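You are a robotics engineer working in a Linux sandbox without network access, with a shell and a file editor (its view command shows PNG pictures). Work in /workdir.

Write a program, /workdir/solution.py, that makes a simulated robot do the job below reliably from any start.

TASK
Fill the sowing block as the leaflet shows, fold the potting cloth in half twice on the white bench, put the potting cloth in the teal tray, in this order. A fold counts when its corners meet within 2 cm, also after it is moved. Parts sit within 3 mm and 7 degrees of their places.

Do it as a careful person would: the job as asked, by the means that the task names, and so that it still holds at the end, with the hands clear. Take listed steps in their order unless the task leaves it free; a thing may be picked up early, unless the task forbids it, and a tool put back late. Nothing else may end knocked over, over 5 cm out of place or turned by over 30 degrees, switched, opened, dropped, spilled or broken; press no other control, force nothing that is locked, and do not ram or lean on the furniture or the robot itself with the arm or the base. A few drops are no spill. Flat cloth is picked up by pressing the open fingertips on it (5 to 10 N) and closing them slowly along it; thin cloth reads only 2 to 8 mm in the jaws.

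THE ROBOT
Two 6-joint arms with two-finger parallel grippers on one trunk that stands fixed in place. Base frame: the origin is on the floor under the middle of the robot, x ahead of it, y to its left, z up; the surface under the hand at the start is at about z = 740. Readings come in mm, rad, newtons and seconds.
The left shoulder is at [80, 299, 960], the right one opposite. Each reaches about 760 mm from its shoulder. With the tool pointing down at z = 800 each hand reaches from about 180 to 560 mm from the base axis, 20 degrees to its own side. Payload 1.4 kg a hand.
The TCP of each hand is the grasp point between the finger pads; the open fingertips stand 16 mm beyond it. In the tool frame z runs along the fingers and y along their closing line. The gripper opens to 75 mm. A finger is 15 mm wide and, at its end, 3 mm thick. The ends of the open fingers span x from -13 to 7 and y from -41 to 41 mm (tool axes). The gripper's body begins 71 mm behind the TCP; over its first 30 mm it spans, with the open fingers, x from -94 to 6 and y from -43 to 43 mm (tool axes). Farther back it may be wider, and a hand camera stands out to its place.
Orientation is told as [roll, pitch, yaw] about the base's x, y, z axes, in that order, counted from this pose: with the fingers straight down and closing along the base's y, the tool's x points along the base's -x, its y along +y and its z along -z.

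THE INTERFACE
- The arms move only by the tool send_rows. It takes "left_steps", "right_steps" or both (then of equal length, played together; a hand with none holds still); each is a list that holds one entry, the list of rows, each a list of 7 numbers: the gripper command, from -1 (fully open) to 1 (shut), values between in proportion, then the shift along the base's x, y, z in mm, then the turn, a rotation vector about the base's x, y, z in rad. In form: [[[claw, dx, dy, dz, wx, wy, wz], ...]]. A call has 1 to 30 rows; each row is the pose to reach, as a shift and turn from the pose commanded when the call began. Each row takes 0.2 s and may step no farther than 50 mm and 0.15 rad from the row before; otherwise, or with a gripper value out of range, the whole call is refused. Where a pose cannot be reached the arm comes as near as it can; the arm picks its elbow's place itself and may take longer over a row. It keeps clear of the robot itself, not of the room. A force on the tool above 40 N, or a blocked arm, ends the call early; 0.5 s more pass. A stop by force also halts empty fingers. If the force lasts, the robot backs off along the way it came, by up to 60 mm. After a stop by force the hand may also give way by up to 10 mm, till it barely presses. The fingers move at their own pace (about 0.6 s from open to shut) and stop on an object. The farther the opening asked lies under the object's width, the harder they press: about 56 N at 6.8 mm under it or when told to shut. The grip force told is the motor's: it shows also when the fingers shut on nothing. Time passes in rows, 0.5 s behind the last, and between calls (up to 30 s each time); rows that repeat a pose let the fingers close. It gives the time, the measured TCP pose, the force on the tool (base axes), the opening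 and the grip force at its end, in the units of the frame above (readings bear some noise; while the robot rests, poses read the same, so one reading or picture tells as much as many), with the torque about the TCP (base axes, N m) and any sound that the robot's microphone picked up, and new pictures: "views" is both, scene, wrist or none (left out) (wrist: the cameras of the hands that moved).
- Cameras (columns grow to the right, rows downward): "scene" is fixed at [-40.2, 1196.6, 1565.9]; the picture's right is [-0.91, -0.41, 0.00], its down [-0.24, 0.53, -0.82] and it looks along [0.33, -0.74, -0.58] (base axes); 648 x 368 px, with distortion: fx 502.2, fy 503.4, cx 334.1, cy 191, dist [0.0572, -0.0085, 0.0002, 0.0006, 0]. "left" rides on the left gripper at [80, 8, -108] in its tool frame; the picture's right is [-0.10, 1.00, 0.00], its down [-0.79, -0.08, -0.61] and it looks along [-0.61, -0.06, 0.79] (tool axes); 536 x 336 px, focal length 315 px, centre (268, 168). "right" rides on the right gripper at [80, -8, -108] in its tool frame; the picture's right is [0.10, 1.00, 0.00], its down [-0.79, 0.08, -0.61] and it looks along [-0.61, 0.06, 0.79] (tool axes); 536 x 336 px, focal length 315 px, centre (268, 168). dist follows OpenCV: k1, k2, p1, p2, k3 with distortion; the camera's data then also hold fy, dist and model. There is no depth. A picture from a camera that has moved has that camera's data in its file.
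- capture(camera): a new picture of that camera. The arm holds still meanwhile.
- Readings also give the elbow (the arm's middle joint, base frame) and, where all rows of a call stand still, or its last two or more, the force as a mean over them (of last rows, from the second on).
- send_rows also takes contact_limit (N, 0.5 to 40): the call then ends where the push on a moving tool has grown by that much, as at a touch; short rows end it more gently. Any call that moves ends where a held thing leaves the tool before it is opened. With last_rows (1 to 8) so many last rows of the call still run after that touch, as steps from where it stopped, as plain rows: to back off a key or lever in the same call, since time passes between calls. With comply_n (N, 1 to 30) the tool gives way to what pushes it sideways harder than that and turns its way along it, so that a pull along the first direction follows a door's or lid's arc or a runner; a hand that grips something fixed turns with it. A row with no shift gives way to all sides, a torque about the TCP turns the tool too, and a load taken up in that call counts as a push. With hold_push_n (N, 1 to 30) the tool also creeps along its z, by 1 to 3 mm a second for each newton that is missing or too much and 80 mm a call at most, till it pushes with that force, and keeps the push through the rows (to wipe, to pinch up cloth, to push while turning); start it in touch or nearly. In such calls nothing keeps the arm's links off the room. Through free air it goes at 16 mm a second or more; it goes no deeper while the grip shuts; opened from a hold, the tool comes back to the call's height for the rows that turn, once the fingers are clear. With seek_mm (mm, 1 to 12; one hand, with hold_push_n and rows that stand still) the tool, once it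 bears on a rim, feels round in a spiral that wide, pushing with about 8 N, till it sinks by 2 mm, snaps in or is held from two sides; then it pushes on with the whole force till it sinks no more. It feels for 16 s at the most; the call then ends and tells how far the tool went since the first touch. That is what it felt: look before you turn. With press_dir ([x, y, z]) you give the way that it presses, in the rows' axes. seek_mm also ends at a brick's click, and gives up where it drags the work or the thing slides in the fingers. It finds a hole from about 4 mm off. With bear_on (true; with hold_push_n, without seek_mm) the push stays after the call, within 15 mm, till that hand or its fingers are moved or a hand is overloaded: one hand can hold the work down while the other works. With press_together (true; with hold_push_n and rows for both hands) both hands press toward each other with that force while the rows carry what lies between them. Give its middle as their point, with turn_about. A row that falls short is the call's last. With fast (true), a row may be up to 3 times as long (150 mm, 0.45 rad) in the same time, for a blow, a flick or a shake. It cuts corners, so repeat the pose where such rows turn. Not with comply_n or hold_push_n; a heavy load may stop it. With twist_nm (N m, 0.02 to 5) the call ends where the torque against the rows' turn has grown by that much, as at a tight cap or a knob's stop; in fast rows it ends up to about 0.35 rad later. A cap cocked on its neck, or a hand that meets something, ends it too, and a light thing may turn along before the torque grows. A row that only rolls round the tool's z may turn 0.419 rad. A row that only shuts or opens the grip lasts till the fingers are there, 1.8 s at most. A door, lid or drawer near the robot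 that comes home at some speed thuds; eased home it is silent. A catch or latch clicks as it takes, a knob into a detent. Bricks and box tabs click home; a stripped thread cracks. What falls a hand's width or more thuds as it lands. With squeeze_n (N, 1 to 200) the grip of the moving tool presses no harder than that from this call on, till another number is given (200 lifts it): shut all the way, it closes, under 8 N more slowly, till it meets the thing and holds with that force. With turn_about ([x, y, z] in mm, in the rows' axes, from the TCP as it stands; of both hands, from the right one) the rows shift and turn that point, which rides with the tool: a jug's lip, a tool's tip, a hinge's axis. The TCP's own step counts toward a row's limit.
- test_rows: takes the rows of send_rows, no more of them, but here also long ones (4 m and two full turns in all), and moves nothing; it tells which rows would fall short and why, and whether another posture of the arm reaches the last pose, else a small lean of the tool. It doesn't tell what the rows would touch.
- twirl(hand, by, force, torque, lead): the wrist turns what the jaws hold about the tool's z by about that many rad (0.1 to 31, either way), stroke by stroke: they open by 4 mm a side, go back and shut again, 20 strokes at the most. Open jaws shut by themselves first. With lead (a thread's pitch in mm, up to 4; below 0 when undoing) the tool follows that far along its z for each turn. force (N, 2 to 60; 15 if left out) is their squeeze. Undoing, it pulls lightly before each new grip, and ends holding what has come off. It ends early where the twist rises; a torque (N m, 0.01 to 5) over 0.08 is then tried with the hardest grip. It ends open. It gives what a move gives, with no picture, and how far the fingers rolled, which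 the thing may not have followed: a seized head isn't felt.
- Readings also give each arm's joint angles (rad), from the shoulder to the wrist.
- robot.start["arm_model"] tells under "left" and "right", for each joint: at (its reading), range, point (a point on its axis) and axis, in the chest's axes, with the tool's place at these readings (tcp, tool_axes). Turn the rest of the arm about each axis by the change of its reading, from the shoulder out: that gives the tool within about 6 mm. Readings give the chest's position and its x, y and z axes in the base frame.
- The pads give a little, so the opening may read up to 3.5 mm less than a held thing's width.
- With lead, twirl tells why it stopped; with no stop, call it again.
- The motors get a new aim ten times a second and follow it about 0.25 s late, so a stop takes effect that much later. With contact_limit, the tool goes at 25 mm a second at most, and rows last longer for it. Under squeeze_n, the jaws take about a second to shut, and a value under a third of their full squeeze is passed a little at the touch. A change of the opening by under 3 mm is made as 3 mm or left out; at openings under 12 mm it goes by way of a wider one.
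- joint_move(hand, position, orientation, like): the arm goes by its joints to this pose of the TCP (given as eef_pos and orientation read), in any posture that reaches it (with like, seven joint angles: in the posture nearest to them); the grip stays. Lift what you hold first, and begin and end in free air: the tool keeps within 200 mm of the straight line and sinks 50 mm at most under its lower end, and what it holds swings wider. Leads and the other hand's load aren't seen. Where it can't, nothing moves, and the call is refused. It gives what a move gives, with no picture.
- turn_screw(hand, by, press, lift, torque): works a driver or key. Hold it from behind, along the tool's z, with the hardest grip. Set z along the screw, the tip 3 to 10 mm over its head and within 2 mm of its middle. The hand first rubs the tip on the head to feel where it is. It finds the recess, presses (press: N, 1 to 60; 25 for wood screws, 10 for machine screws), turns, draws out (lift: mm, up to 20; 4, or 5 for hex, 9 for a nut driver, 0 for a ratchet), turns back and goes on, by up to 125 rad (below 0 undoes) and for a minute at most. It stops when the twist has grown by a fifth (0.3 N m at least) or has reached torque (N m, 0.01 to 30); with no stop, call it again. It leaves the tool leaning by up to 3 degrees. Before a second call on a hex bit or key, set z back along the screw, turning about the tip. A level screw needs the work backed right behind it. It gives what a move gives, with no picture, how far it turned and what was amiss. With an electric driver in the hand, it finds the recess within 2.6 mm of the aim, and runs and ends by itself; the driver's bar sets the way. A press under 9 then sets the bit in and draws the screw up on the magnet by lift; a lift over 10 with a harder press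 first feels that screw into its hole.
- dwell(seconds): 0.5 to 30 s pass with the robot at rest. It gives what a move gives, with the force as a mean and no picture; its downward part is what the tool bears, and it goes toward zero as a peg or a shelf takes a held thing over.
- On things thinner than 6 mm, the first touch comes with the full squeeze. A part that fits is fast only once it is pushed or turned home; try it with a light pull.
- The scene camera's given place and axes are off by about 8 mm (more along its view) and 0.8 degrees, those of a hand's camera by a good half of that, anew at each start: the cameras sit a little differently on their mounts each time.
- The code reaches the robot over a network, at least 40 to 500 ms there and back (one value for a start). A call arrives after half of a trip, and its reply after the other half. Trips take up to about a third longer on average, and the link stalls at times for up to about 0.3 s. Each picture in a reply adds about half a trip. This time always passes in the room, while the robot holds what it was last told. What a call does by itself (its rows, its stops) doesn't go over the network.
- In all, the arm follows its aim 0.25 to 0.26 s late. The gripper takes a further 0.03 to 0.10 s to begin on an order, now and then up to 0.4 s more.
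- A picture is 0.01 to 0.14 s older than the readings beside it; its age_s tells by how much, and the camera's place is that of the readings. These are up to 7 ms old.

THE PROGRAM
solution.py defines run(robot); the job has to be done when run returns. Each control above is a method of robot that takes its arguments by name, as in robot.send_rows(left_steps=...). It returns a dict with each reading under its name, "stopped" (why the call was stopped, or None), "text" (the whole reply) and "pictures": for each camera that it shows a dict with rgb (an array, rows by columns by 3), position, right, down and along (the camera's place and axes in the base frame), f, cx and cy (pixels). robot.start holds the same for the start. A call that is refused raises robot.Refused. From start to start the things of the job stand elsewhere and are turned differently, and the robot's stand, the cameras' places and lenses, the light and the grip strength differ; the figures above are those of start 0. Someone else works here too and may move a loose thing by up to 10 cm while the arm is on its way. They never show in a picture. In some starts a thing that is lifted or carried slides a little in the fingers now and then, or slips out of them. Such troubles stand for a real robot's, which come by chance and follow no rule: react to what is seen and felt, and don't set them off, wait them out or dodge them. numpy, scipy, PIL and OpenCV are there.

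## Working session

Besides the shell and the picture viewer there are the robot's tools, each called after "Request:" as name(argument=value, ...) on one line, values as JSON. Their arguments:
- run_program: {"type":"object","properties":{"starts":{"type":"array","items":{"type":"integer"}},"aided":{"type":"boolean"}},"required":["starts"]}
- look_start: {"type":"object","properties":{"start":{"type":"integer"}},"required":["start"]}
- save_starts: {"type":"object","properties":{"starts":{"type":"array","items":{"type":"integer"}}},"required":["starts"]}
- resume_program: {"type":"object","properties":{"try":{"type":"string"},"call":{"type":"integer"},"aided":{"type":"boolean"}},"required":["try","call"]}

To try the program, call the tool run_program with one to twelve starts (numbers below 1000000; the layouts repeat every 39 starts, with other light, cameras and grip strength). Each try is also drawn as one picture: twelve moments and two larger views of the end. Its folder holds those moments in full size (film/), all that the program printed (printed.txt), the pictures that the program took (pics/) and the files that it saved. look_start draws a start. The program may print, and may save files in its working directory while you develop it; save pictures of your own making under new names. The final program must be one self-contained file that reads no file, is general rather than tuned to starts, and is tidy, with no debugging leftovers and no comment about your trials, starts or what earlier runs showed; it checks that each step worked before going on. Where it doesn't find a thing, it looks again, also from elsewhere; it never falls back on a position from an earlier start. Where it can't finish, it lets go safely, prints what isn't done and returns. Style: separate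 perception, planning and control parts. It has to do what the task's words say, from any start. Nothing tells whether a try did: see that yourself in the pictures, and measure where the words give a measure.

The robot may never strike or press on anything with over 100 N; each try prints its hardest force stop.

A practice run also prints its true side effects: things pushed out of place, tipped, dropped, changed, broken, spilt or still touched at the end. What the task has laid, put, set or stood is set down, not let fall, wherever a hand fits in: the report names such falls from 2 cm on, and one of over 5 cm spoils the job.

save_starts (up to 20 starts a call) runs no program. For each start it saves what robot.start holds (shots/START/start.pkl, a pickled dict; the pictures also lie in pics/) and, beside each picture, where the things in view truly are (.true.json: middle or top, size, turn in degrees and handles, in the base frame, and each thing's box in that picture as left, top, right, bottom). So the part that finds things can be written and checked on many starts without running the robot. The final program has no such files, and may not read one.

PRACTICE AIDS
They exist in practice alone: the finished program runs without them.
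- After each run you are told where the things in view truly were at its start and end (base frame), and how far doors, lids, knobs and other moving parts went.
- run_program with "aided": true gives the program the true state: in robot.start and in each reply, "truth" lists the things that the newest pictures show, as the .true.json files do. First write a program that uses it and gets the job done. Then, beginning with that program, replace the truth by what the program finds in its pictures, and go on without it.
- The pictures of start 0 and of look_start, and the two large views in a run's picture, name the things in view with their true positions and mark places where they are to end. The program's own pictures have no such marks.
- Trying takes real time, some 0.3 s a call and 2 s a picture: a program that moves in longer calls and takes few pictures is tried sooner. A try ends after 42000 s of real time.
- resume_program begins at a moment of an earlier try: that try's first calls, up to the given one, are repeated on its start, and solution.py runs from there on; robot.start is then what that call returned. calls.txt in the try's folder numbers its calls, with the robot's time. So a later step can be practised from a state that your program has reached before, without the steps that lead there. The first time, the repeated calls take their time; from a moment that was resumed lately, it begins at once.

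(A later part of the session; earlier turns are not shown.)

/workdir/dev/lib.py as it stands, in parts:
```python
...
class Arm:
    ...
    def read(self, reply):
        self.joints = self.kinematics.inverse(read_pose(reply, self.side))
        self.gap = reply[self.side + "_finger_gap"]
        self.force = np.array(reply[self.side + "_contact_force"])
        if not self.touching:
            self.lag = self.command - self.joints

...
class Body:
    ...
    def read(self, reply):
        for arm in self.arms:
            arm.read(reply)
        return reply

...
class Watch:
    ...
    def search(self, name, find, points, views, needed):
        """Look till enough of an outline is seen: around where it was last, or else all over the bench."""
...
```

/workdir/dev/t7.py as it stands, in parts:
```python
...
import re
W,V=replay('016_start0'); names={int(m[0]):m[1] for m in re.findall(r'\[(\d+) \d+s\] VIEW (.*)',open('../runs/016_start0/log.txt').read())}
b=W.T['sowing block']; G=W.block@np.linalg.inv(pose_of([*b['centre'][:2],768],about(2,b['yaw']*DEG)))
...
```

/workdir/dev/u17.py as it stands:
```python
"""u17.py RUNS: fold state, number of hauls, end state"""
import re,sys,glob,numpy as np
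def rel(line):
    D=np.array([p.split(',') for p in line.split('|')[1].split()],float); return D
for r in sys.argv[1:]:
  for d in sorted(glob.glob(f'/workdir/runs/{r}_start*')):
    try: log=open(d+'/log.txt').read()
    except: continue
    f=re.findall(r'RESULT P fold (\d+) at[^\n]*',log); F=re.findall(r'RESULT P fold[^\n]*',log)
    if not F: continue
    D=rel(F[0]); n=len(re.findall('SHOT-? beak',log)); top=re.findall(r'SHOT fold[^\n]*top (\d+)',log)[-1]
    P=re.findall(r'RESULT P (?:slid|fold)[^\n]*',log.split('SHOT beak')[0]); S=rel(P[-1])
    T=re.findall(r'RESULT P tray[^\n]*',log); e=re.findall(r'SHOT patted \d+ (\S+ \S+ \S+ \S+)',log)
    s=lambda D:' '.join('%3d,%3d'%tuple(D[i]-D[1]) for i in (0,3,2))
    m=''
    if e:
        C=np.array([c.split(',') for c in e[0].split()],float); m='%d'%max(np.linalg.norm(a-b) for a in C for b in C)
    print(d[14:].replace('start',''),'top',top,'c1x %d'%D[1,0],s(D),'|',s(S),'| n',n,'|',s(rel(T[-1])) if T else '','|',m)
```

Request:
run_program(starts=[400,401,402,404,405,406,408,409,410,412,413,379], aided=true)

```text
start 400: the program ran to its end; ended at 1026 s after 658 calls; force stops 0; side effects: none; picture: runs/131_start400/film.png
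truly, at the start (base frame, mm): sowing block middle [654.0, 307.0, 754.0], turned -89.0 degrees; red seed tube middle [458.0, 360.0, 769.0], turned -51.0 degrees; yellow seed tube middle [438.0, 460.0, 769.0], turned 93.0 degrees; blue seed tube middle [549.0, 376.0, 769.0], turned 30.0 degrees; green seed tube middle [401.0, 335.0, 769.0], turned 91.0 degrees; purple seed tube middle [388.0, 422.0, 769.0], turned -106.0 degrees; soil tamper middle [553.0, 217.0, 775.0], turned -178.0 degrees; dust blower middle [352.0, 210.0, 782.0], turned 31.0 degrees; leaf brush middle [555.0, 131.0, 781.0], turned 130.0 degrees; dropper bottle middle [345.0, 124.0, 780.0], turned -105.0 degrees; seedling dibber middle [463.0, 202.0, 784.0], turned -110.0 degrees; potting cloth middle [584.0, -90.0, 741.0], its own corners [[400.0, 69.0, 742.0], [417.0, -254.0, 741.0], [760.0, -241.0, 741.0], [740.0, 78.0, 752.0]], 100% lying open; white bench top [648.0, -50.0, 740.0], turned -90.0 degrees; teal tray top [594.0, -419.0, 744.0], turned -84.0 degrees
truly, at the end (base frame, mm): sowing block middle [654.0, 307.0, 754.0], turned -89.0 degrees; red seed tube middle [682.0, 409.0, 779.0], turned -70.0 degrees; yellow seed tube middle [683.0, 357.0, 779.0], turned 66.0 degrees; blue seed tube middle [683.0, 307.0, 779.0], turned -8.0 degrees; green seed tube middle [685.0, 256.0, 779.0], turned 79.0 degrees; purple seed tube middle [686.0, 205.0, 779.0], turned -164.0 degrees; soil tamper middle [621.0, 408.0, 785.0], turned -158.0 degrees; dust blower middle [623.0, 357.0, 792.0], turned 54.0 degrees; leaf brush middle [623.0, 305.0, 791.0], turned 150.0 degrees; dropper bottle middle [626.0, 255.0, 790.0], turned -128.0 degrees; seedling dibber middle [625.0, 204.0, 794.0],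 turned -106.0 degrees; potting cloth middle [593.0, -424.0, 749.0], its own corners [[506.0, -355.0, 757.0], [508.0, -361.0, 745.0], [507.0, -355.0, 747.0], [512.0, -346.0, 750.0]], 26% lying open; white bench top [648.0, -50.0, 740.0], turned -90.0 degrees; teal tray top [594.0, -419.0, 744.0], turned -84.0 degrees; teal tray middle [594.0, -419.0, 752.0], turned -84.0 degrees
Done: the block is filled, and the cloth lies in the tray, folded twice.

start 401: the program ran to its end; ended at 1061 s after 656 calls; force stops 0; side effects: none; picture: runs/131_start401/film.png
truly, at the start (base frame, mm): sowing block middle [598.0, 336.0, 754.0], turned -72.0 degrees; red seed tube middle [437.0, 446.0, 769.0], turned 99.0 degrees; yellow seed tube middle [401.0, 359.0, 769.0], turned -3.0 degrees; blue seed tube middle [552.0, 142.0, 769.0], turned 13.0 degrees; green seed tube middle [464.0, 218.0, 769.0], turned -7.0 degrees; purple seed tube middle [344.0, 147.0, 769.0], turned 26.0 degrees; soil tamper middle [332.0, 318.0, 775.0], turned -93.0 degrees; dust blower middle [287.0, 375.0, 782.0], turned 103.0 degrees; leaf brush middle [390.0, 304.0, 781.0], turned -36.0 degrees; dropper bottle middle [473.0, 120.0, 780.0], turned 164.0 degrees; seedling dibber middle [300.0, 211.0, 784.0], turned 17.0 degrees; potting cloth middle [457.0, -96.0, 741.0], its own corners [[272.0, 62.0, 742.0], [291.0, -261.0, 741.0], [633.0, -247.0, 741.0], [614.0, 76.0, 741.0]], 100% lying open; white bench top [598.0, -50.0, 740.0], turned -90.0 degrees; teal tray top [582.0, -432.0, 744.0], turned -78.0 degrees
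truly, at the end (base frame, mm): sowing block middle [598.0, 336.0, 754.0], turned -72.0 degrees; red seed tube middle [597.0, 442.0, 779.0], turned 93.0 degrees; yellow seed tube middle [612.0, 394.0, 779.0], turned -43.0 degrees; blue seed tube middle [628.0, 346.0, 779.0], turned 35.0 degrees; soil tamper middle [538.0, 424.0, 785.0], turned -33.0 degrees; potting cloth middle [591.0, -432.0, 749.0], its own corners [[510.0, -359.0, 760.0], [511.0, -362.0, 745.0], [509.0, -357.0, 747.0], [512.0, -356.0, 754.0]], 27% lying open; teal tray top [582.0, -432.0, 744.0], turned -78.0 degrees; teal tray middle [582.0, -432.0, 752.0], turned -78.0 degrees; black point tile middle [301.0, 856.0, 766.0], turned -90.0 degrees
Done: the block is filled, and the cloth lies in the tray, folded twice.

start 402: the program ran to its end; ended at 1040 s after 620 calls; force stops 0; side effects: none; picture: runs/131_start402/film.png
truly, at the start (base frame, mm): sowing block middle [676.0, 299.0, 754.0], turned -73.0 degrees; red seed tube middle [481.0, 439.0, 769.0], turned 110.0 degrees; yellow seed tube middle [379.0, 232.0, 769.0], turned 161.0 degrees; blue seed tube middle [474.0, 162.0, 769.0], turned 109.0 degrees; green seed tube middle [332.0, 110.0, 769.0], turned 102.0 degrees; purple seed tube middle [336.0, 291.0, 769.0], turned 71.0 degrees; soil tamper middle [529.0, 166.0, 775.0], turned 84.0 degrees; dust blower middle [478.0, 251.0, 782.0], turned -126.0 degrees; leaf brush middle [537.0, 346.0, 781.0], turned -121.0 degrees; dropper bottle middle [431.0, 111.0, 780.0], turned -172.0 degrees; seedling dibber middle [367.0, 346.0, 784.0], turned 129.0 degrees; potting cloth middle [532.0, -103.0, 741.0], its own corners [[341.0, 47.0, 742.0],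 [373.0, -275.0, 741.0], [714.0, -247.0, 741.0], [682.0, 75.0, 741.0]], 100% lying open; white bench top [648.0, -50.0, 740.0], turned -90.0 degrees; teal tray top [624.0, -404.0, 744.0], turned -89.0 degrees
truly, at the end (base frame, mm): sowing block middle [676.0, 299.0, 754.0], turned -73.0 degrees; blue seed tube middle [704.0, 308.0, 779.0], turned 139.0 degrees; green seed tube middle [719.0, 259.0, 779.0], turned 174.0 degrees; purple seed tube middle [734.0, 210.0, 779.0], turned 15.0 degrees; dust blower middle [632.0, 339.0, 792.0], turned -115.0 degrees; leaf brush middle [646.0, 290.0, 791.0], turned -106.0 degrees; dropper bottle middle [662.0, 242.0, 790.0], turned -140.0 degrees; seedling dibber middle [676.0, 193.0, 794.0], turned 90.0 degrees; potting cloth middle [627.0, -403.0, 749.0], its own corners [[549.0, -322.0, 758.0], [556.0, -325.0, 745.0], [554.0, -321.0, 747.0], [557.0, -316.0, 757.0]], 27% lying open; white bench top [648.0, -50.0, 740.0], turned -90.0 degrees; teal tray top [624.0, -404.0, 744.0], turned -89.0 degrees; teal tray middle [624.0, -404.0, 752.0], turned -89.0 degrees
Done: the block is filled, and the cloth lies in the tray, folded twice.

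start 404: the program ran to its end; ended at 1055 s after 606 calls; force stops 0; side effects: none; picture: runs/131_start404/film.png
truly, at the start (base frame, mm): sowing block middle [530.0, 310.0, 754.0], turned 97.0 degrees; red seed tube middle [489.0, 527.0, 769.0], turned -122.0 degrees; yellow seed tube middle [354.0, 434.0, 769.0], turned -107.0 degrees; blue seed tube middle [308.0, 383.0, 769.0], turned 69.0 degrees; green seed tube middle [312.0, 177.0, 769.0], turned -6.0 degrees; purple seed tube middle [419.0, 351.0, 769.0], turned -129.0 degrees; soil tamper middle [253.0, 380.0, 775.0], turned 117.0 degrees; dust blower middle [331.0, 310.0, 782.0], turned -11.0 degrees; leaf brush middle [412.0, 170.0, 781.0], turned -116.0 degrees; dropper bottle middle [250.0, 442.0, 780.0], turned 120.0 degrees; seedling dibber middle [274.0, 267.0, 784.0], turned 10.0 degrees; potting cloth middle [418.0, -33.0, 741.0], its own corners [[242.0, 135.0, 742.0], [243.0, -189.0, 741.0], [586.0, -194.0, 741.0], [585.0, 130.0, 741.0]], 100% lying open; white bench top [548.0, 0.0, 740.0], turned -90.0 degrees; sowing leaflet middle [745.0, 325.0, 873.0], turned -91.0 degrees
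truly, at the end (base frame, mm): sowing block middle [531.0, 310.0, 754.0], turned 97.0 degrees; red seed tube middle [514.0, 205.0, 779.0], turned 168.0 degrees; yellow seed tube middle [508.0, 256.0, 779.0], turned -166.0 degrees; soil tamper middle [573.0, 213.0, 785.0], turned 15.0 degrees; seedling dibber middle [547.0, 415.0, 794.0], turned 82.0 degrees; potting cloth middle [444.0, -399.0, 750.0], its own corners [[341.0, -353.0, 759.0], [347.0, -356.0, 745.0], [344.0, -355.0, 747.0], [343.0, -351.0, 758.0]], 27% lying open; white bench top [548.0, 0.0, 740.0], turned -90.0 degrees; teal tray top [448.0, -399.0, 744.0], turned -76.0 degrees; teal tray middle [448.0, -399.0, 752.0], turned -76.0 degrees
Done: the block is filled, and the cloth lies in the tray, folded twice.

start 405: the program ran to its end; ended at 1302 s after 740 calls; force stops 0; side effects: none; picture: runs/131_start405/film.png
truly, at the start (base frame, mm): sowing block middle [513.0, 250.0, 754.0], turned -90.0 degrees; red seed tube middle [448.0, 517.0, 769.0], turned -33.0 degrees; yellow seed tube middle [391.0, 391.0, 769.0], turned -57.0 degrees; blue seed tube middle [617.0, 228.0, 769.0], turned -140.0 degrees; green seed tube middle [418.0, 140.0, 769.0], turned -138.0 degrees; purple seed tube middle [312.0, 221.0, 769.0], turned 81.0 degrees; soil tamper middle [410.0, 314.0, 775.0], turned 74.0 degrees; dust blower middle [255.0, 264.0, 782.0], turned 180.0 degrees; leaf brush middle [313.0, 337.0, 781.0], turned 169.0 degrees; dropper bottle middle [365.0, 124.0, 780.0], turned -154.0 degrees; seedling dibber middle [234.0, 210.0, 784.0], turned 19.0 degrees; potting cloth middle [479.0, -70.0, 741.0], its own corners [[302.0, 97.0, 742.0], [305.0, -227.0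, 741.0], [648.0, -230.0, 741.0], [645.0, 94.0, 741.0]], 100% lying open; white bench top [548.0, -50.0, 740.0], turned -90.0 degrees
truly, at the end (base frame, mm): sowing block middle [513.0, 250.0, 754.0], turned -90.0 degrees; red seed tube middle [544.0, 351.0, 779.0], turned -7.0 degrees; soil tamper middle [484.0, 352.0, 785.0], turned 119.0 degrees; seedling dibber middle [483.0, 148.0, 794.0], turned 86.0 degrees; potting cloth middle [481.0, -418.0, 749.0], its own corners [[438.0, -316.0, 759.0], [435.0, -321.0, 745.0], [434.0, -317.0, 747.0], [445.0, -316.0, 757.0]], 27% lying open; white bench top [548.0, -50.0, 740.0], turned -90.0 degrees; teal tray top [489.0, -421.0, 744.0], turned -123.0 degrees; teal tray middle [489.0, -421.0, 752.0], turned -123.0 degrees
Done: the block is filled, and the cloth lies in the tray, folded twice.

start 406: the program ran to its end; ended at 1275 s after 752 calls; force stops 0; side effects: none; picture: runs/131_start406/film.png
truly, at the start (base frame, mm): sowing block middle [499.0, 247.0, 754.0], turned -96.0 degrees; red seed tube middle [197.0, 170.0, 769.0], turned -68.0 degrees; yellow seed tube middle [308.0, 392.0, 769.0], turned 50.0 degrees; blue seed tube middle [356.0, 390.0, 769.0], turned -172.0 degrees; green seed tube middle [210.0, 452.0, 769.0], turned -107.0 degrees; soil tamper middle [307.0, 143.0, 775.0], turned 129.0 degrees; dust blower middle [359.0, 301.0, 782.0], turned -43.0 degrees; leaf brush middle [221.0, 356.0, 781.0], turned 102.0 degrees; dropper bottle middle [277.0, 293.0, 780.0], turned -9.0 degrees; seedling dibber middle [312.0, 219.0, 784.0], turned -116.0 degrees; potting cloth middle [379.0, -95.0, 741.0], its own corners [[187.0, 54.0, 742.0], [221.0, -268.0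, 741.0], [562.0, -238.0, 741.0], [528.0, 84.0, 741.0]], 100% lying open; white bench top [498.0, -50.0, 740.0], turned -90.0 degrees; teal tray top [497.0, -458.0, 744.0], turned -101.0 degrees
truly, at the end (base frame, mm): sowing block middle [499.0, 247.0, 754.0], turned -96.0 degrees; green seed tube middle [524.0, 192.0, 779.0], turned 175.0 degrees; purple seed tube middle [518.0, 141.0, 779.0], turned -159.0 degrees; leaf brush middle [470.0, 250.0, 791.0], turned -44.0 degrees; dropper bottle middle [464.0, 199.0, 790.0], turned -110.0 degrees; seedling dibber middle [458.0, 149.0, 794.0], turned -110.0 degrees; potting cloth middle [481.0, -446.0, 749.0], its own corners [[391.0, -379.0, 755.0], [411.0, -374.0, 745.0], [398.0, -375.0, 746.0], [398.0, -368.0, 758.0]], 27% lying open; teal tray top [497.0, -458.0, 744.0], turned -101.0 degrees; teal tray middle [497.0, -458.0, 752.0], turned -101.0 degrees
Done: the block is filled, and the cloth lies in the tray, folded twice.

start 408: the program ran to its end; ended at 1107 s after 650 calls; force stops 0; side effects: none; picture: runs/131_start408/film.png
truly, at the start (base frame, mm): sowing block middle [513.0, 250.0, 754.0], turned -90.0 degrees; red seed tube middle [353.0, 147.0, 769.0], turned -18.0 degrees; yellow seed tube middle [602.0, 287.0, 769.0], turned -15.0 degrees; blue seed tube middle [416.0, 215.0, 769.0], turned 100.0 degrees; green seed tube middle [319.0, 269.0, 769.0], turned -84.0 degrees; purple seed tube middle [530.0, 444.0, 769.0], turned 99.0 degrees; soil tamper middle [295.0, 418.0, 775.0], turned 34.0 degrees; dust blower middle [258.0, 311.0, 782.0], turned -8.0 degrees; leaf brush middle [334.0, 345.0, 781.0], turned 71.0 degrees; dropper bottle middle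 [402.0, 302.0, 780.0], turned 41.0 degrees; seedling dibber middle [299.0, 122.0, 784.0], turned -12.0 degrees; potting cloth middle [418.0, -92.0, 741.0], its own corners [[237.0, 71.0, 742.0], [248.0, -253.0, 741.0], [590.0, -248.0, 741.0], [580.0, 76.0, 741.0]], 100% lying open; white bench top [548.0, -50.0, 740.0], turned -90.0 degrees
truly, at the end (base frame, mm): sowing block middle [513.0, 250.0, 754.0], turned -90.0 degrees; red seed tube middle [544.0, 352.0, 779.0], turned 56.0 degrees; potting cloth middle [421.0, -448.0, 749.0], its own corners [[353.0, -356.0, 758.0], [357.0, -363.0, 745.0], [357.0, -359.0, 747.0], [363.0, -356.0, 757.0]], 27% lying open; teal tray top [428.0, -447.0, 744.0], turned -105.0 degrees; teal tray middle [428.0, -447.0, 752.0], turned -105.0 degrees
Done: the block is filled, and the cloth lies in the tray, folded twice.

start 409: the program ran to its end; ended at 1124 s after 609 calls; force stops 0; side effects: none; picture: runs/131_start409/film.png
truly, at the start (base frame, mm): sowing block middle [643.0, 310.0, 754.0], turned -115.0 degrees; red seed tube middle [376.0, 455.0, 769.0], turned -39.0 degrees; yellow seed tube middle [581.0, 500.0, 769.0], turned -144.0 degrees; blue seed tube middle [403.0, 367.0, 769.0], turned 50.0 degrees; green seed tube middle [350.0, 283.0, 769.0], turned -101.0 degrees; purple seed tube middle [396.0, 198.0, 769.0], turned -60.0 degrees; soil tamper middle [493.0, 510.0, 775.0], turned 77.0 degrees; dust blower middle [498.0, 388.0, 782.0], turned -178.0 degrees; leaf brush middle [422.0, 255.0, 781.0], turned 124.0 degrees; dropper bottle middle [488.0, 255.0, 780.0], turned -4.0 degrees; seedling dibber middle [472.0, 313.0, 784.0], turned 42.0 degrees; potting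 cloth middle [523.0, -50.0, 741.0], its own corners [[351.0, 122.0, 742.0], [344.0, -201.0, 741.0], [687.0, -215.0, 741.0], [694.0, 109.0, 741.0]], 100% lying open; white bench top [648.0, 0.0, 740.0], turned -90.0 degrees; teal tray top [565.0, -404.0, 744.0], turned -120.0 degrees
truly, at the end (base frame, mm): sowing block middle [643.0, 310.0, 754.0], turned -115.0 degrees; red seed tube middle [712.0, 389.0, 779.0], turned -107.0 degrees; yellow seed tube middle [691.0, 343.0, 779.0], turned 170.0 degrees; blue seed tube middle [670.0, 297.0, 779.0], turned 37.0 degrees; green seed tube middle [649.0, 250.0, 779.0], turned -92.0 degrees; purple seed tube middle [628.0, 205.0, 779.0], turned -50.0 degrees; soil tamper middle [658.0, 414.0, 785.0], turned 42.0 degrees; dust blower middle [638.0, 369.0, 792.0], turned -164.0 degrees; leaf brush middle [615.0, 322.0, 791.0], turned 170.0 degrees; dropper bottle middle [595.0, 277.0, 790.0], turned 39.0 degrees; seedling dibber middle [572.0, 230.0, 794.0], turned 29.0 degrees; potting cloth middle [552.0, -409.0, 750.0], its own corners [[505.0, -310.0, 758.0], [504.0, -314.0, 745.0], [504.0, -310.0, 747.0], [510.0, -307.0, 758.0]], 27% lying open; white bench top [648.0, 0.0, 740.0], turned -90.0 degrees; teal tray top [565.0, -404.0, 744.0], turned -120.0 degrees; teal tray middle [565.0, -404.0, 752.0], turned -120.0 degrees
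Done: the block is filled, and the cloth lies in the tray, folded twice.

start 410: the program ran to its end; ended at 1527 s after 755 calls; force stops 0; side effects: none; picture: runs/131_start410/film.png
truly, at the start (base frame, mm): sowing block middle [619.0, 312.0, 754.0], turned -78.0 degrees; red seed tube middle [405.0, 271.0, 769.0], turned 20.0 degrees; yellow seed tube middle [355.0, 178.0, 769.0], turned -127.0 degrees; blue seed tube middle [467.0, 542.0, 769.0], turned 150.0 degrees; green seed tube middle [284.0, 149.0, 769.0], turned -169.0 degrees; purple seed tube middle [311.0, 413.0, 769.0], turned 33.0 degrees; soil tamper middle [463.0, 188.0, 775.0], turned 32.0 degrees; dust blower middle [315.0, 354.0, 782.0], turned 109.0 degrees; leaf brush middle [493.0, 387.0, 781.0], turned 30.0 degrees; dropper bottle middle [475.0, 254.0, 780.0], turned -88.0 degrees; seedling dibber middle [342.0, 236.0, 784.0], turned -52.0 degrees; potting cloth middle [497.0, -42.0, 741.0], its own corners [[312.0, 116.0, 742.0], [331.0, -207.0, 741.0], [673.0, -194.0, 741.0], [654.0, 129.0, 741.0]], 100% lying open; white bench top [598.0, 0.0, 740.0], turned -90.0 degrees; teal tray top [442.0, -328.0, 744.0], turned -88.0 degrees; teal tray middle [442.0, -328.0, 752.0], turned -88.0 degrees
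truly, at the end (base frame, mm): sowing block middle [619.0, 312.0, 754.0], turned -78.0 degrees; red seed tube middle [627.0, 417.0, 779.0], turned 28.0 degrees; yellow seed tube middle [637.0, 367.0, 779.0], turned -68.0 degrees; blue seed tube middle [649.0, 318.0, 779.0], turned 121.0 degrees; green seed tube middle [660.0, 269.0, 779.0], turned -98.0 degrees; purple seed tube middle [671.0, 218.0, 779.0], turned 50.0 degrees; soil tamper middle [567.0, 405.0, 785.0], turned 81.0 degrees; dust blower middle [579.0, 355.0, 792.0], turned 83.0 degrees; leaf brush middle [589.0, 306.0, 791.0], turned -31.0 degrees; dropper bottle middle [600.0, 255.0, 790.0], turned -137.0 degrees; seedling dibber middle [610.0, 205.0, 794.0], turned -49.0 degrees; potting cloth middle [450.0, -331.0, 749.0], its own corners [[373.0, -257.0, 759.0], [377.0, -246.0, 745.0], [374.0, -244.0, 747.0], [381.0, -249.0, 757.0]], 27% lying open; white bench top [598.0, 0.0, 740.0], turned -90.0 degrees; teal tray top [442.0, -328.0, 744.0], turned -88.0 degrees; teal tray middle [442.0, -328.0, 752.0], turned -88.0 degrees
Done: the block is filled, and the cloth lies in the tray, folded twice.

start 412: the program ran to its end; ended at 1055 s after 625 calls; force stops 0; side effects: none; picture: runs/131_start412/film.png
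truly, at the start (base frame, mm): sowing block middle [524.0, 335.0, 754.0], turned -103.0 degrees; red seed tube middle [318.0, 181.0, 769.0], turned 82.0 degrees; yellow seed tube middle [335.0, 387.0, 769.0], turned -125.0 degrees; blue seed tube middle [379.0, 241.0, 769.0], turned 100.0 degrees; green seed tube middle [250.0, 411.0, 769.0], turned 127.0 degrees; purple seed tube middle [373.0, 514.0, 769.0], turned -48.0 degrees; soil tamper middle [398.0, 427.0, 775.0], turned 16.0 degrees; dust blower middle [292.0, 258.0, 782.0], turned -63.0 degrees; leaf brush middle [320.0, 441.0, 781.0], turned -5.0 degrees; dropper bottle middle [215.0, 329.0, 780.0], turned 140.0 degrees; seedling dibber middle [395.0, 348.0, 784.0], turned 174.0 degrees; potting cloth middle [404.0, -34.0, 741.0], its own corners [[218.0, 123.0, 742.0], [238.0, -200.0, 741.0], [581.0, -185.0, 741.0], [561.0, 138.0, 741.0]], 100% lying open; white bench top [498.0, 0.0, 740.0], turned -90.0 degrees; teal tray top [417.0, -391.0, 744.0], turned -106.0 degrees; black point tile middle [201.0, 906.0, 766.0], turned -90.0 degrees
truly, at the end (base frame, mm): sowing block middle [524.0, 335.0, 754.0], turned -103.0 degrees; red seed tube middle [577.0, 428.0, 779.0], turned 160.0 degrees; yellow seed tube middle [566.0, 378.0, 779.0], turned -43.0 degrees; blue seed tube middle [554.0, 327.0, 779.0], turned 114.0 degrees; green seed tube middle [543.0, 279.0, 779.0], turned 104.0 degrees; purple seed tube middle [531.0, 228.0, 779.0], turned -90.0 degrees; soil tamper middle [520.0, 441.0, 785.0], turned 12.0 degrees; dust blower middle [507.0, 392.0, 792.0], turned 10.0 degrees; leaf brush middle [495.0, 341.0, 791.0], turned 42.0 degrees; dropper bottle middle [484.0, 293.0, 790.0],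 turned 179.0 degrees; seedling dibber middle [471.0, 242.0, 794.0], turned 158.0 degrees; potting cloth middle [417.0, -389.0, 748.0], its own corners [[359.0, -290.0, 758.0], [365.0, -296.0, 745.0], [366.0, -292.0, 747.0], [367.0, -287.0, 749.0]], 27% lying open; white bench top [498.0, 0.0, 740.0], turned -90.0 degrees; teal tray top [417.0, -391.0, 744.0], turned -106.0 degrees; teal tray middle [417.0, -391.0, 752.0], turned -106.0 degrees; black point tile middle [201.0, 906.0, 766.0], turned -90.0 degrees
Done: the block is filled, and the cloth lies in the tray, folded twice.

start 413: the program ran to its end; ended at 1213 s after 625 calls; force stops 0; side effects: none; picture: runs/131_start413/film.png
truly, at the start (base frame, mm): sowing block middle [634.0, 317.0, 754.0], turned -136.0 degrees; red seed tube middle [496.0, 102.0, 769.0], turned 103.0 degrees; yellow seed tube middle [463.0, 477.0, 769.0], turned 175.0 degrees; blue seed tube middle [446.0, 114.0, 769.0], turned -31.0 degrees; green seed tube middle [361.0, 245.0, 769.0], turned -168.0 degrees; purple seed tube middle [336.0, 317.0, 769.0], turned -143.0 degrees; soil tamper middle [465.0, 384.0, 775.0], turned 179.0 degrees; dust blower middle [400.0, 183.0, 782.0], turned -84.0 degrees; leaf brush middle [358.0, 111.0, 781.0], turned 102.0 degrees; dropper bottle middle [421.0, 236.0, 780.0], turned -96.0 degrees; seedling dibber middle [405.0, 337.0, 784.0], turned 12.0 degrees; potting cloth middle [574.0, -100.0, 741.0], its own corners [[385.0, 53.0, 742.0], [412.0, -270.0, 741.0], [754.0, -247.0, 741.0], [727.0, 76.0, 741.0]], 100% lying open; white bench top [648.0, -50.0, 740.0], turned -90.0 degrees; teal tray top [640.0, -448.0, 744.0], turned -96.0 degrees
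truly, at the end (base frame, mm): sowing block middle [634.0, 317.0, 754.0], turned -136.0 degrees; red seed tube middle [728.0, 366.0, 779.0], turned 93.0 degrees; yellow seed tube middle [692.0, 330.0, 779.0], turned 164.0 degrees; blue seed tube middle [656.0, 294.0, 779.0], turned -6.0 degrees; green seed tube middle [619.0, 260.0, 779.0], turned -131.0 degrees; purple seed tube middle [582.0, 224.0, 779.0], turned -154.0 degrees; soil tamper middle [686.0, 408.0, 785.0], turned -162.0 degrees; dust blower middle [650.0, 373.0, 792.0], turned -138.0 degrees; leaf brush middle [613.0, 338.0, 791.0], turned 159.0 degrees; dropper bottle middle [578.0, 303.0, 790.0], turned -66.0 degrees; seedling dibber middle [539.0, 268.0, 794.0], turned -18.0 degrees; potting cloth middle [639.0, -443.0, 749.0], its own corners [[575.0, -348.0, 759.0], [581.0, -355.0, 745.0], [581.0, -350.0, 747.0], [581.0, -347.0, 757.0]], 27% lying open; white bench top [648.0, -50.0, 740.0], turned -90.0 degrees; teal tray top [640.0, -448.0, 744.0], turned -96.0 degrees; teal tray middle [640.0, -448.0, 752.0], turned -96.0 degrees
Done: the block is filled, and the cloth lies in the tray, folded twice.

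start 379: the program ran to its end; ended at 1200 s after 665 calls; force stops 0; side effects: none; picture: runs/131_start379/film.png
truly, at the start (base frame, mm): sowing block middle [558.0, 395.0, 754.0], turned -99.0 degrees; red seed tube middle [422.0, 480.0, 769.0], turned -165.0 degrees; yellow seed tube middle [397.0, 392.0, 769.0], turned -137.0 degrees; blue seed tube middle [281.0, 444.0, 769.0], turned 47.0 degrees; green seed tube middle [349.0, 450.0, 769.0], turned -18.0 degrees; purple seed tube middle [248.0, 369.0, 769.0], turned 97.0 degrees; soil tamper middle [422.0, 552.0, 775.0], turned -42.0 degrees; dust blower middle [350.0, 511.0, 782.0], turned -52.0 degrees; leaf brush middle [282.0, 235.0, 781.0], turned -146.0 degrees; dropper bottle middle [413.0, 306.0, 780.0], turned -49.0 degrees; seedling dibber middle [295.0, 314.0, 784.0], turned -9.0 degrees; potting cloth middle [457.0, 26.0, 741.0], its own corners [[272.0, 184.0, 742.0], [291.0, -139.0, 741.0], [633.0, -126.0, 741.0], [614.0, 197.0, 741.0]], 100% lying open; white bench top [548.0, 50.0, 740.0], turned -90.0 degrees; teal tray top [482.0, -310.0, 744.0], turned -113.0 degrees; teal tray middle [482.0, -310.0, 752.0], turned -113.0 degrees
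truly, at the end (base frame, mm): sowing block middle [558.0, 395.0, 754.0], turned -99.0 degrees; red seed tube middle [603.0, 491.0, 779.0], turned -151.0 degrees; yellow seed tube middle [596.0, 441.0, 779.0], turned -117.0 degrees; blue seed tube middle [588.0, 391.0, 779.0], turned -17.0 degrees; green seed tube middle [580.0, 341.0, 779.0], turned -101.0 degrees; purple seed tube middle [572.0, 289.0, 779.0], turned 26.0 degrees; soil tamper middle [544.0, 499.0, 785.0], turned -54.0 degrees; dust blower middle [537.0, 449.0, 792.0], turned -70.0 degrees; leaf brush middle [528.0, 399.0, 791.0], turned -28.0 degrees; dropper bottle middle [521.0, 350.0, 790.0], turned 7.0 degrees; seedling dibber middle [512.0, 298.0, 794.0], turned -12.0 degrees; potting cloth middle [471.0, -314.0, 750.0], its own corners [[416.0, -216.0, 757.0], [421.0, -221.0, 745.0], [421.0, -217.0, 746.0], [421.0, -212.0, 752.0]], 26% lying open; white bench top [548.0, 50.0, 740.0], turned -90.0 degrees; teal tray top [482.0, -310.0, 744.0], turned -113.0 degrees; teal tray middle [482.0, -310.0, 752.0], turned -113.0 degrees
Done: the block is filled, and the cloth lies in the tray, folded twice.
```

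```bash
cd /workdir/dev; python3 u17.py 131 | cut -c1-200; grep "TROUBLE\|SETBACK" ../runs/131_*/log.txt | sed 's/..\/runs\///; s/\/log.txt//; s/start//'; for n in 406 410; do grep -h "RESULT\|drape\|] slide\|flip\|haul\|SHOT" ../runs/131_start$n/log.txt | cut -c1-150; echo; done; cp -r ../src src_131
```

```text
131_379 top 46 c1x 70   6,  2  10,  3   4,  2 |   5,  2   9,  3   4,  1 | n 1 |   3,  6   8,  3   3,  1 | 13
131_400 top 31 c1x 65   5, -3  17, -5   5,  1 |   6,  0  17, -4   5,  2 | n 1 |   5,  2  15, -4   6,  1 | 16
131_401 top 35 c1x 70  -4, -1   4, -2   6,  3 |  -6, -1   3, -3   5,  2 | n 2 |   0,  1   6, -1   5,  2 | 15
131_402 top 22 c1x 69   2,  2   8,  1   3,  3 |   2,  2   8,  0   4,  3 | n 1 |   1,  5   9,  0   4,  3 | 15
131_404 top 37 c1x 72   0,  1   5,  1   1,  3 |  -3,  3   4,  2   0,  2 | n 1 |   4,  4   6,  2   2,  3 | 15
131_405 top 32 c1x 70   1, -3   7, -7   3,  2 |   2, -2   7, -7   3,  3 | n 1 |   6,  0   8, -6   3,  3 | 16
131_406 top 26 c1x 75 -14, 20   1, 12  -3, 13 | -14, 21   0, 13  -4, 13 | n 2 |  -9, 22   5, 13  -1, 13 | 22
131_408 top 25 c1x 71   3,  1   7, -5   3,  0 |   3,  2   6, -4   3,  1 | n 1 |   4,  5   8, -4   3,  1 | 15
131_409 top 31 c1x 65   9, -7  14, -5   5,  2 |   9, -6  13, -6   5,  2 | n 1 |   4,  1   9, -2   4,  2 | 15
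131_410 top 44 c1x 73   1,  0   5, -2   5,  2 |  -1,  2   4, -1   5,  2 | n 4 | -11,  3  -3, -4   2,  3 | 18
131_412 top 20 c1x 71   3,  4   8, -1   5,  0 |   0,  5   7,  1   4,  1 | n 1 |   2,  8   9,  1   4,  1 | 15
131_413 top 30 c1x 69   3,  5   6,  0   5,  3 |   2,  6   6,  2   4,  2 | n 1 |   4,  7   7,  2   4,  1 | 16
131_401:[590 952s] SETBACK the fold is not in the fingers
131_406:[103 206s] TROUBLE the blue seed tube does not go into its hole
131_406:[312 505s] TROUBLE the soil tamper is not where it was
131_406:[686 1162s] SETBACK the fold is not in the fingers
131_410:[627 1255s] SETBACK the fold is not in the fingers
131_410:[659 1322s] SETBACK the fold is not in the fingers
131_410:[691 1390s] SETBACK the fold is not in the fingers
[518 847s] SHOT start 518 187,54,2 221,-268,1 562,-238,1 528,84,1 top 3 g 0.0 0.0
[518 847s] RESULT O start 0 at 374 -90 6 | -170,164 -171,-160 171,-168 172,156
[518 847s] drape 0.2 [308, -74, 1, 13, 12, 14, 12, 0, 0, 13, 1, 20, 20]
[552 920s] SHOT fold 551 463,90,1 464,-234,1 467,-238,3 460,85,3 top 18 g 24.6 0.0
[552 920s] RESULT S fold 6 at 383 -79 1 | 84,167 78,-157 81,-161 81,162
[552 920s] flip inf False
[552 920s] slide 1 0.1 [ 487. -175.   91.] [ 489. -175.   90.  -39.  -59.    0.    0.    3.]
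[573 964s] SHOT slid 573 338,-61,1 658,-109,1 663,-107,3 343,-64,3 top 18 g 24.6 0.0
[573 964s] RESULT S slid 6 at 495 -168 82 | 83,170 82,-153 85,-158 81,165
[573 964s] flip 0.4 [336, -61, -8, -99, 0, 0, 32, 0, -3, 27, 11, -22, 36, 0, 0, 15, -3, -14, 19, -1, -29, 15]
[608 1018s] SHOT press 608 338,-61,1 658,-109,1 663,-107,3 343,-64,7 top 17 g 45.0 43.9
[611 1025s] SHOT pinched 611 396,-75,22 658,-110,1 656,-97,2 395,-77,27 top 42 g 5.4 7.8
[617 1034s] SHOT in 617 330,-61,111 457,-69,1 454,-56,1 330,-64,115 top 128 g 5.4 7.6
[622 1040s] SHOT in 622 383,-68,66 457,-69,1 454,-56,2 384,-70,71 top 84 g 5.3 7.6
[623 1043s] SHOT laid 623 418,-57,12 456,-69,1 454,-56,4 420,-59,17 top 31 g 5.3 7.6
[626 1049s] SHOT under 626 446,-47,3 456,-69,0 453,-55,0 461,-55,5 top 26 g 30.5 29.8
[639 1071s] SHOT fold 638 444,-47,15 456,-69,1 454,-56,3 458,-57,16 top 26 g 30.4 0.0
[639 1071s] RESULT P fold 29 at 373 -132 -7 | 61,92 75,72 72,85 76,84
[648 1085s] haul 8.8 [373, -132, -7, 18, 7, -41, 25, 24, 11]
[648 1085s] slide 1 0.1 [ 544. -194.   79.] [ 542. -194.   79.   -0.  -25.  -67.    0.   13.]
[669 1131s] SHOT slid 669 462,-116,15 485,-106,1 472,-108,3 473,-104,16 top 23 g 30.4 0.0
[669 1131s] RESULT P slid 29 at 544 -197 80 | 65,95 79,74 75,87 79,87
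[678 1144s] haul 1.0 [544, -197, 80, 0, -1, 11, 12, 38, 19]
[684 1157s] SHOT beak 684 462,-116,15 485,-106,1 472,-108,3 473,-104,16 top 23 g 30.4 42.0
[687 1162s] SHOT setback 686 462,-116,15 486,-106,1 472,-108,3 473,-103,16 top 23 g 30.4 0.0
[710 1199s] haul 0.7 [544, -197, 80, 0, 0, 13, 13, 40, 19]
[717 1210s] SHOT beak 717 462,-116,15 486,-106,1 472,-108,3 473,-103,16 top 23 g 30.4 41.9
[719 1215s] SHOT gripped 719 464,-109,15 488,-99,1 475,-101,3 476,-96,16 top 23 g 30.4 1.6
[721 1223s] SHOT in 721 391,-382,20 413,-374,5 400,-375,6 400,-369,19 top 30 g 30.4 1.4
[732 1244s] SHOT tray 732 391,-382,20 413,-374,5 400,-375,6 400,-369,19 top 30 g 30.4 0.0
[732 1244s] RESULT P tray 28 at 479 -451 88 | 66,90 75,68 74,81 80,81
[751 1273s] SHOT patted 750 391,-379,15 411,-374,5 398,-375,6 398,-368,18 top 29 g 30.4 6.0

[439 843s] SHOT start 439 312,116,2 331,-207,1 673,-194,1 654,129,1 top 3 g 0.0 0.0
[439 843s] RESULT O start 0 at 492 -38 4 | -170,165 -171,-158 171,-166 172,157
[439 843s] drape 0.1 [308, -7, 1, 13, 12, 13, 12, 5, -1, 8, 4, 20, 20]
[472 925s] SHOT fold 471 460,159,1 461,-165,1 464,-170,3 456,153,3 top 17 g 24.4 0.0
[472 925s] RESULT S fold 7 at 378 -12 2 | 86,169 79,-155 81,-160 82,163
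[472 925s] flip inf False
[472 925s] slide 1 1.3 [497. -62.  93.] [ 488.  -36.   89.   -1. -124.  -77.    3.   34.]
[493 978s] SHOT slid 493 362,133,1 662,22,1 668,23,3 366,128,3 top 17 g 24.4 0.0
[493 978s] RESULT S slid 7 at 489 1 71 | 85,163 75,-157 78,-162 81,157
[493 978s] flip inf False
[493 978s] slide 1 0.8 [497. -62.  93.] [ 494.  -56.   95.  -16.   42. -143.   -0.   -6.]
[517 1023s] SHOT slid 517 318,16,1 639,37,1 643,40,3 324,12,3 top 17 g 24.4 0.0
[517 1023s] RESULT S slid 7 at 490 -54 95 | 86,165 77,-157 80,-161 81,159
[517 1023s] flip 0.4 [315, 13, 5, -74, 0, 0, 29, 1, -9, 27, 2, -26, 29, 0, 0, 19, 1, -1, 19, 0, -27, 18]
[550 1086s] SHOT press 550 321,15,1 639,37,1 643,40,3 327,12,3 top 17 g 44.5 44.8
[553 1094s] SHOT pinched 553 375,14,16 642,29,1 647,32,3 372,13,30 top 45 g 7.0 3.4
[559 1104s] SHOT in 559 333,13,105 462,24,1 466,27,3 335,12,120 top 127 g 7.0 3.4
[564 1113s] SHOT in 564 396,14,63 462,24,1 466,27,3 400,14,78 top 85 g 6.7 3.4
[565 1117s] SHOT laid 565 433,16,8 462,24,1 467,27,3 438,16,22 top 43 g 6.7 3.4
[568 1124s] SHOT under 568 467,26,2 464,25,0 468,28,1 469,25,1 top 44 g 29.7 29.7
[581 1151s] SHOT fold 580 465,26,15 464,25,1 468,28,3 469,24,11 top 44 g 29.7 0.0
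[581 1151s] RESULT P fold 14 at 399 -63 5 | 74,82 73,82 78,84 78,80
[590 1169s] haul 8.5 [399, -63, 5, 20, 3, -37, -6, 37, 15]
[590 1169s] slide 1 0.1 [432. -58.  91.] [440. -65.  91. -36.  -1.  -0.   6.   6.]
[610 1216s] SHOT slid 610 360,7,15 362,8,1 360,13,3 363,12,12 top 28 g 29.7 0.0
[610 1216s] RESULT P slid 14 at 441 -68 90 | 75,81 76,79 81,81 80,78
[619 1234s] haul 1.5 [441, -68, 90, 0, -1, 8, 6, 37, 21]
[625 1250s] SHOT beak 625 360,7,15 362,8,1 360,13,3 363,12,12 top 28 g 29.7 42.0
[628 1255s] SHOT setback 627 359,8,14 362,8,1 360,13,3 363,13,12 top 29 g 29.7 0.3
[651 1302s] haul 0.8 [441, -68, 89, 0, -1, 7, 5, 39, 21]
[657 1317s] SHOT beak 657 359,7,15 362,8,1 360,13,3 363,13,12 top 28 g 29.7 42.0
[660 1322s] SHOT setback 659 359,9,14 362,9,1 360,14,3 363,14,12 top 29 g 29.7 0.0
[682 1367s] haul 0.8 [441, -66, 89, 0, -1, 8, 6, 40, 21]
[689 1385s] SHOT beak 689 359,9,15 362,10,1 360,14,3 363,14,12 top 28 g 29.7 42.0
[692 1390s] SHOT setback 691 359,12,15 362,13,1 359,18,3 363,18,12 top 28 g 29.7 0.0
[714 1435s] haul 0.8 [441, -62, 89, 0, -1, 8, 6, 40, 21]
[720 1451s] SHOT beak 720 359,12,15 362,13,1 359,18,3 363,18,12 top 28 g 29.7 42.3
[722 1456s] SHOT gripped 722 360,11,15 362,14,1 359,19,3 364,18,13 top 44 g 29.7 4.2
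[724 1465s] SHOT in 724 373,-257,21 377,-246,5 374,-245,7 381,-250,17 top 52 g 29.7 2.2
[735 1488s] SHOT tray 735 373,-257,21 377,-246,5 374,-244,7 381,-249,17 top 39 g 29.7 0.0
[735 1488s] RESULT P tray 20 at 452 -331 86 | 68,84 79,81 81,84 76,77
[754 1524s] SHOT patted 753 373,-257,19 377,-246,5 374,-244,7 381,-249,17 top 39 g 29.7 5.9
```

```bash
cd /workdir/dev; awk '/^\[573 964s\] flip 0.4/,/SHOT fold 638/' ../runs/131_start406/log.txt | cut -c1-170; cat ../src/64_press.py; cat u16.py
```

```text
[573 964s] flip 0.4 [336, -61, -8, -99, 0, 0, 32, 0, -3, 27, 11, -22, 36, 0, 0, 15, -3, -14, 19, -1, -29, 15]
[581 986s]   unmoved 0 32
[582 988s]    settle [0.73 0.15 0.79] [ 0.02 -0.09 -0.09]
[582 988s]    settle [-1.8   0.44  0.94] [-0.15  0.2  -0.05]
[583 989s]    settle [-1.75  0.03 -0.05] [-0.25  0.42 -0.1 ]
[584 990s]    settle [-0.06  0.73 -0.69] [-0.35 -0.19 -0.14]
[588 995s]   bite -3.0
[590 998s]    settle [-1.18  0.74 -2.92] [ 0.24 -0.21  0.09]
[591 999s]    settle [ 1.09 -1.01 -0.33] [ 0.12 -0.34  0.07]
[592 1000s]    settle [ 0.21 -0.21 -0.72] [ 0.12 -0.29  0.15]
[592 1000s]    settle [ 2.81 -0.36  0.78] [ 0.29 -0.17 -0.19]
[593 1001s]    settle [1.45 0.36 1.28] [ 0.29  0.1  -0.11]
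[594 1002s]    settle [1.54 0.18 1.38] [ 0.29  0.1  -0.12]
[595 1003s]    settle [-1.46 -0.84  1.99] [ 0.33  0.86 -0.19]
[596 1004s]    settle [0.66 0.71 2.19] [ 0.41  0.42 -0.15]
[600 1009s]   bite -2.3
[602 1012s]    settle [-0.86  0.79 -2.22] [-0.33  0.29 -0.26]
[603 1013s]    settle [-0.35  0.73 -1.1 ] [-0.14 -0.02  0.16]
[603 1013s]    settle [-2.52 -0.75 -2.43] [-0.39  0.33  0.4 ]
[604 1014s]    settle [ 0.94 -0.14 -1.39] [-0.01 -0.44  0.16]
[608 1018s]   bite 1.0
[608 1018s] SHOT press 608 338,-61,1 658,-109,1 663,-107,3 343,-64,7 top 17 g 45.0 43.9
[609 1022s]   pinch [7.2, 8.6]
[611 1025s] SHOT pinched 611 396,-75,22 658,-110,1 656,-97,2 395,-77,27 top 42 g 5.4 7.8
[617 1034s]   far end [nan  4. -1. -0. -0. nan -1.  1.  1.  2. nan nan nan nan 15.]
[617 1034s] end [451.2 -70.   -3.4] [ 10. -22.  35.  -0. -29.  16.]
[617 1034s] SHOT in 617 330,-61,111 457,-69,1 454,-56,1 330,-64,115 top 128 g 5.4 7.6
[622 1040s]   far end [ 3.  0. -2. -0. -0. -4. -2. nan nan nan -3. -2. -2.  0.  2.]
[622 1040s] end [453.  -55.8  -2.4] [ 10. -22.  35.  -0. -29.  16.]
[622 1040s] SHOT in 622 383,-68,66 457,-69,1 454,-56,2 384,-70,71 top 84 g 5.3 7.6
[623 1043s] SHOT laid 623 418,-57,12 456,-69,1 454,-56,4 420,-59,17 top 31 g 5.3 7.6
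[626 1049s] SHOT under 626 446,-47,3 456,-69,0 453,-55,0 461,-55,5 top 26 g 30.5 29.8
[638 1071s]   search potting cloth (array([ 373.21, -131.84,   -6.62]), np.float64(1.0), np.float64(2.5))
[639 1071s] SHOT fold 638 444,-47,15 456,-69,1 454,-56,3 458,-57,16 top 26 g 30.4 0.0


class Press:
    """Fingertips that bear on cloth with a set force, from tool poses on it."""

    NARROW, SQUEEZE = 18.0, 7.0

    def __init__(self, body, tools, force):
        self.body, self.force = body, force
        self.joints = {arm: arm.rig.joints_for(tool) for arm, tool in tools.items()}
        self.bear(force, rest=2)

    @classmethod
    def onto(cls, body, tools, force):
        """Come straight down to the tool poses first."""
        above = {arm: shifted(tool, 10 * UP) for arm, tool in tools.items()}
        body.follow_all({arm: [tool] for arm, tool in above.items()}, 10, rest=1)
        for arm, tool in above.items():
            body.settle(arm, tool, Hand.TIP * UP, 1.0, 4)
        body.follow_all({arm: [tool] for arm, tool in tools.items()}, 6, touching=True)
        return cls(body, tools, force)

    def bear(self, force, gaps=None, rest=0):
        ways = {arm: np.linspace(arm.wanted, joints + arm.bearing(joints, force), 6)[1:] for arm, joints in self.joints.items()}
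        self.body.play(ways, gaps, rest, touching=True)

    def drag(self, arm, tools):
        way = arm.rig.joints_for(tools)
        done = self.body.play({arm: way + arm.bearing(way, self.force)}, rest=2, touching=True)
        self.joints[arm] = way[-1] if done else arm.joints
        return done

    def slide(self, arm, tools):
        """Take the cloth along through closely spaced tool poses, and on by what the friction has held the soft arm back."""
        if self.drag(arm, tools):
            short = (apply(tools[-1], Hand.TIP * UP) - apply(arm.pose, Hand.TIP * UP)) * [1, 1, 0]
            say('  short',short)  # DEV
            self.drag(arm, shifted(tools[-1], np.outer([0.3, 0.6, 0.9], np.clip(short, -20, 20))))

    def close(self, courses, gaps):
        """Bring the fingers slowly to new gaps; courses give each arm's tool poses for a list of gaps.

        The cloth shifts in the fingers as it buckles, which may end a call; then they go on.
        """
        for _ in range(4):
            count = max(1, int(max(abs(arm.opening - gap) for arm, gap in gaps.items()) / 4))
            ways = {arm: arm.rig.joints_for(courses[arm](np.linspace(arm.opening, gap, count + 1)[1:])) for arm, gap in gaps.items()}
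            done = self.body.play({arm: way + arm.bearing(way, self.force) for arm, way in ways.items()}, gaps, 3, True, squeeze_n=200)
            self.joints.update({arm: arm.rig.joints_for(courses[arm]([gap if done else arm.gap]))[0] for arm, gap in gaps.items()})
            if done:
                break
            self.bear(self.force, {arm: arm.gap for arm in gaps}, rest=1)

    def pinch_up(self):
        """Push up a ridge between the fingers, stop pressing and shut them gently.

        Cloth that is still pinned under a fingertip would jump out of the shutting jaws and throw up a wrinkle.
        """
        standing = {arm: lambda gaps, tool=arm.rig.tool(joints): np.tile(tool, (len(gaps), 1, 1)) for arm, joints in self.joints.items()}
        self.close(standing, dict.fromkeys(self.joints, self.NARROW))
        self.ease()
        for _ in range(3):
            if self.body.play({arm: arm.wanted[None] for arm in self.joints}, dict.fromkeys(self.joints, 0.0), 3, True, squeeze_n=self.SQUEEZE):
                break
        say('  pinch',[a.gap for a in self.joints])  # DEV

    def pinch(self, courses):
        """Shut the fingers on the cloth's hems and stop pressing."""
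        self.close(courses, dict.fromkeys(courses, 0.0))
        say('  pinch',[a.gap for a in courses])  # DEV
        self.ease()

    def ease(self):
        """Stop pressing, and stay over the spot where friction has held the fingertips."""
        for arm, joints in self.joints.items():
            tool = arm.rig.tool(joints)
            self.joints[arm] = arm.rig.joints_for(shifted(tool, (apply(arm.pose, Hand.TIP * UP) - apply(tool, Hand.TIP * UP)) * [1, 1, 0]))
        self.bear(0.0)
"""u16.py RUN_N call ... : the last wrist picture(s) at or before calls"""
from common import *; import sys
ims=[]
for a in sys.argv[1:]:
    run,*ns=a.split(':'); L=calls(run.replace('_','_start'))
    for n in map(int,ns):
        for i in range(n,0,-1):
            if L[i][0]=='capture':
                s=L[i][1]['camera']; ims.append(label(cv2.resize(np.ascontiguousarray(L[i][2]['pictures'][s]['rgb']),(536,336)),f'{run} {i}')); break
save('a.png',grid(ims,3))
```

```bash
cd /workdir/dev; python3 u16.py 131_406:581:608:615:617:620:622; grep -h "\] *pinch \[" ../runs/1[123]?_*/log.txt | grep -v "^$" | awk 'NR%1==0{print $4,$5}' | tr -d '[],' | awk '$1>3.5{printf "%s/%s ",$1,$2}'; echo; for f in ../runs/1[23]?_*/log.txt; do python3 - $f <<'E'
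import sys,re,numpy as np
t=open(sys.argv[1]).read()
if 'SHOT start' in t:
  a=re.search(r'SHOT press \d+ (.*) top',t); b=re.search(r'SHOT pinched \d+ (.*) top \d+ g (\S+) (\S+)',t)
  if a and b:
    A,B=[np.array([p.split(',') for p in x[1].split()],float) for x in (a,b)]; d=(B[2]-B[1])-(A[2]-A[1])
    print('%s:%d,%d/%s'%(sys.argv[1][17:20],d[0],d[1],b[3]),end=' ')
E
done
```

```text
6.3/7.7 4.4/3.3 8.7/3.1 6.1/8.7 4.1/5.8 9.9/3.4 6.2/10.9 4.3/3.7 6.4/7.7 6.4/2.5 9.6/6.2 6.7/8.7 4.8/7.8 6.5/4.2 7.4/8.4 4.6/4.4 6.8/3.4 4.4/3.3 5.7/8.4 6.2/3.4 4.8/3.7 7.3/7.0 6.2/7.5 4.3/8.6 5.8/3.7 5.5/10.0 4.7/3.6 6.2/4.7 4.2/3.2 7.0/4.6 4.8/3.8 5.2/4.0 5.9/8.4 4.2/6.1 8.1/4.5 3.9/3.9 7.2/8.1 6.0/4.2 7.6/9.1 4.2/3.9 5.0/4.0 4.2/8.4 4.5/5.2 4.5/4.8 6.1/4.1 6.7/3.8 6.1/9.0 7.0/4.2 4.1/7.8 4.7/4.7 5.8/11.0 6.2/3.4 4.7/4.3 6.4/8.8 4.3/5.0 8.6/3.4 8.4/8.7 9.3/9.6 4.0/7.2 6.2/8.7 4.6/4.3 7.2/8.6 5.0/3.6 5.8/2.6 7.3/3.4 8.4/8.4 6.1/4.2 
335:0,-1/7.0 336:-1,1/7.8 337:0,0/3.7 338:-3,-1/8.6 339:0,0/3.4 341:-1,-1/4.7 343:0,0/3.0 344:-1,-1/4.3 345:0,0/3.8 346:1,-1/3.4 347:-1,1/7.8 348:0,0/3.2 349:0,0/4.2 350:0,0/3.6 352:0,-1/8.1 353:-1,0/4.0 354:-2,3/8.9 355:0,-1/3.6 356:0,-1/3.8 357:-1,0/8.4 358:0,1/4.9 359:-1,0/4.5 351:-1,-1/3.9 364:0,0/3.6 366:1,-1/9.0 368:0,0/3.4 372:0,0/7.8 375:1,0/4.7 377:-2,1/10.4 383:0,0/3.4 390:0,-1/4.3 395:0,-1/8.4 396:0,0/4.6 379:0,1/3.2 400:-1,-1/8.7 401:0,0/8.4 402:-1,1/7.2 404:0,-1/8.4 405:1,0/4.3 406:-7,11/7.8 408:1,-1/3.4 409:0,-1/2.4 410:1,0/3.4 412:-1,-1/8.4 413:-1,0/4.0 
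```

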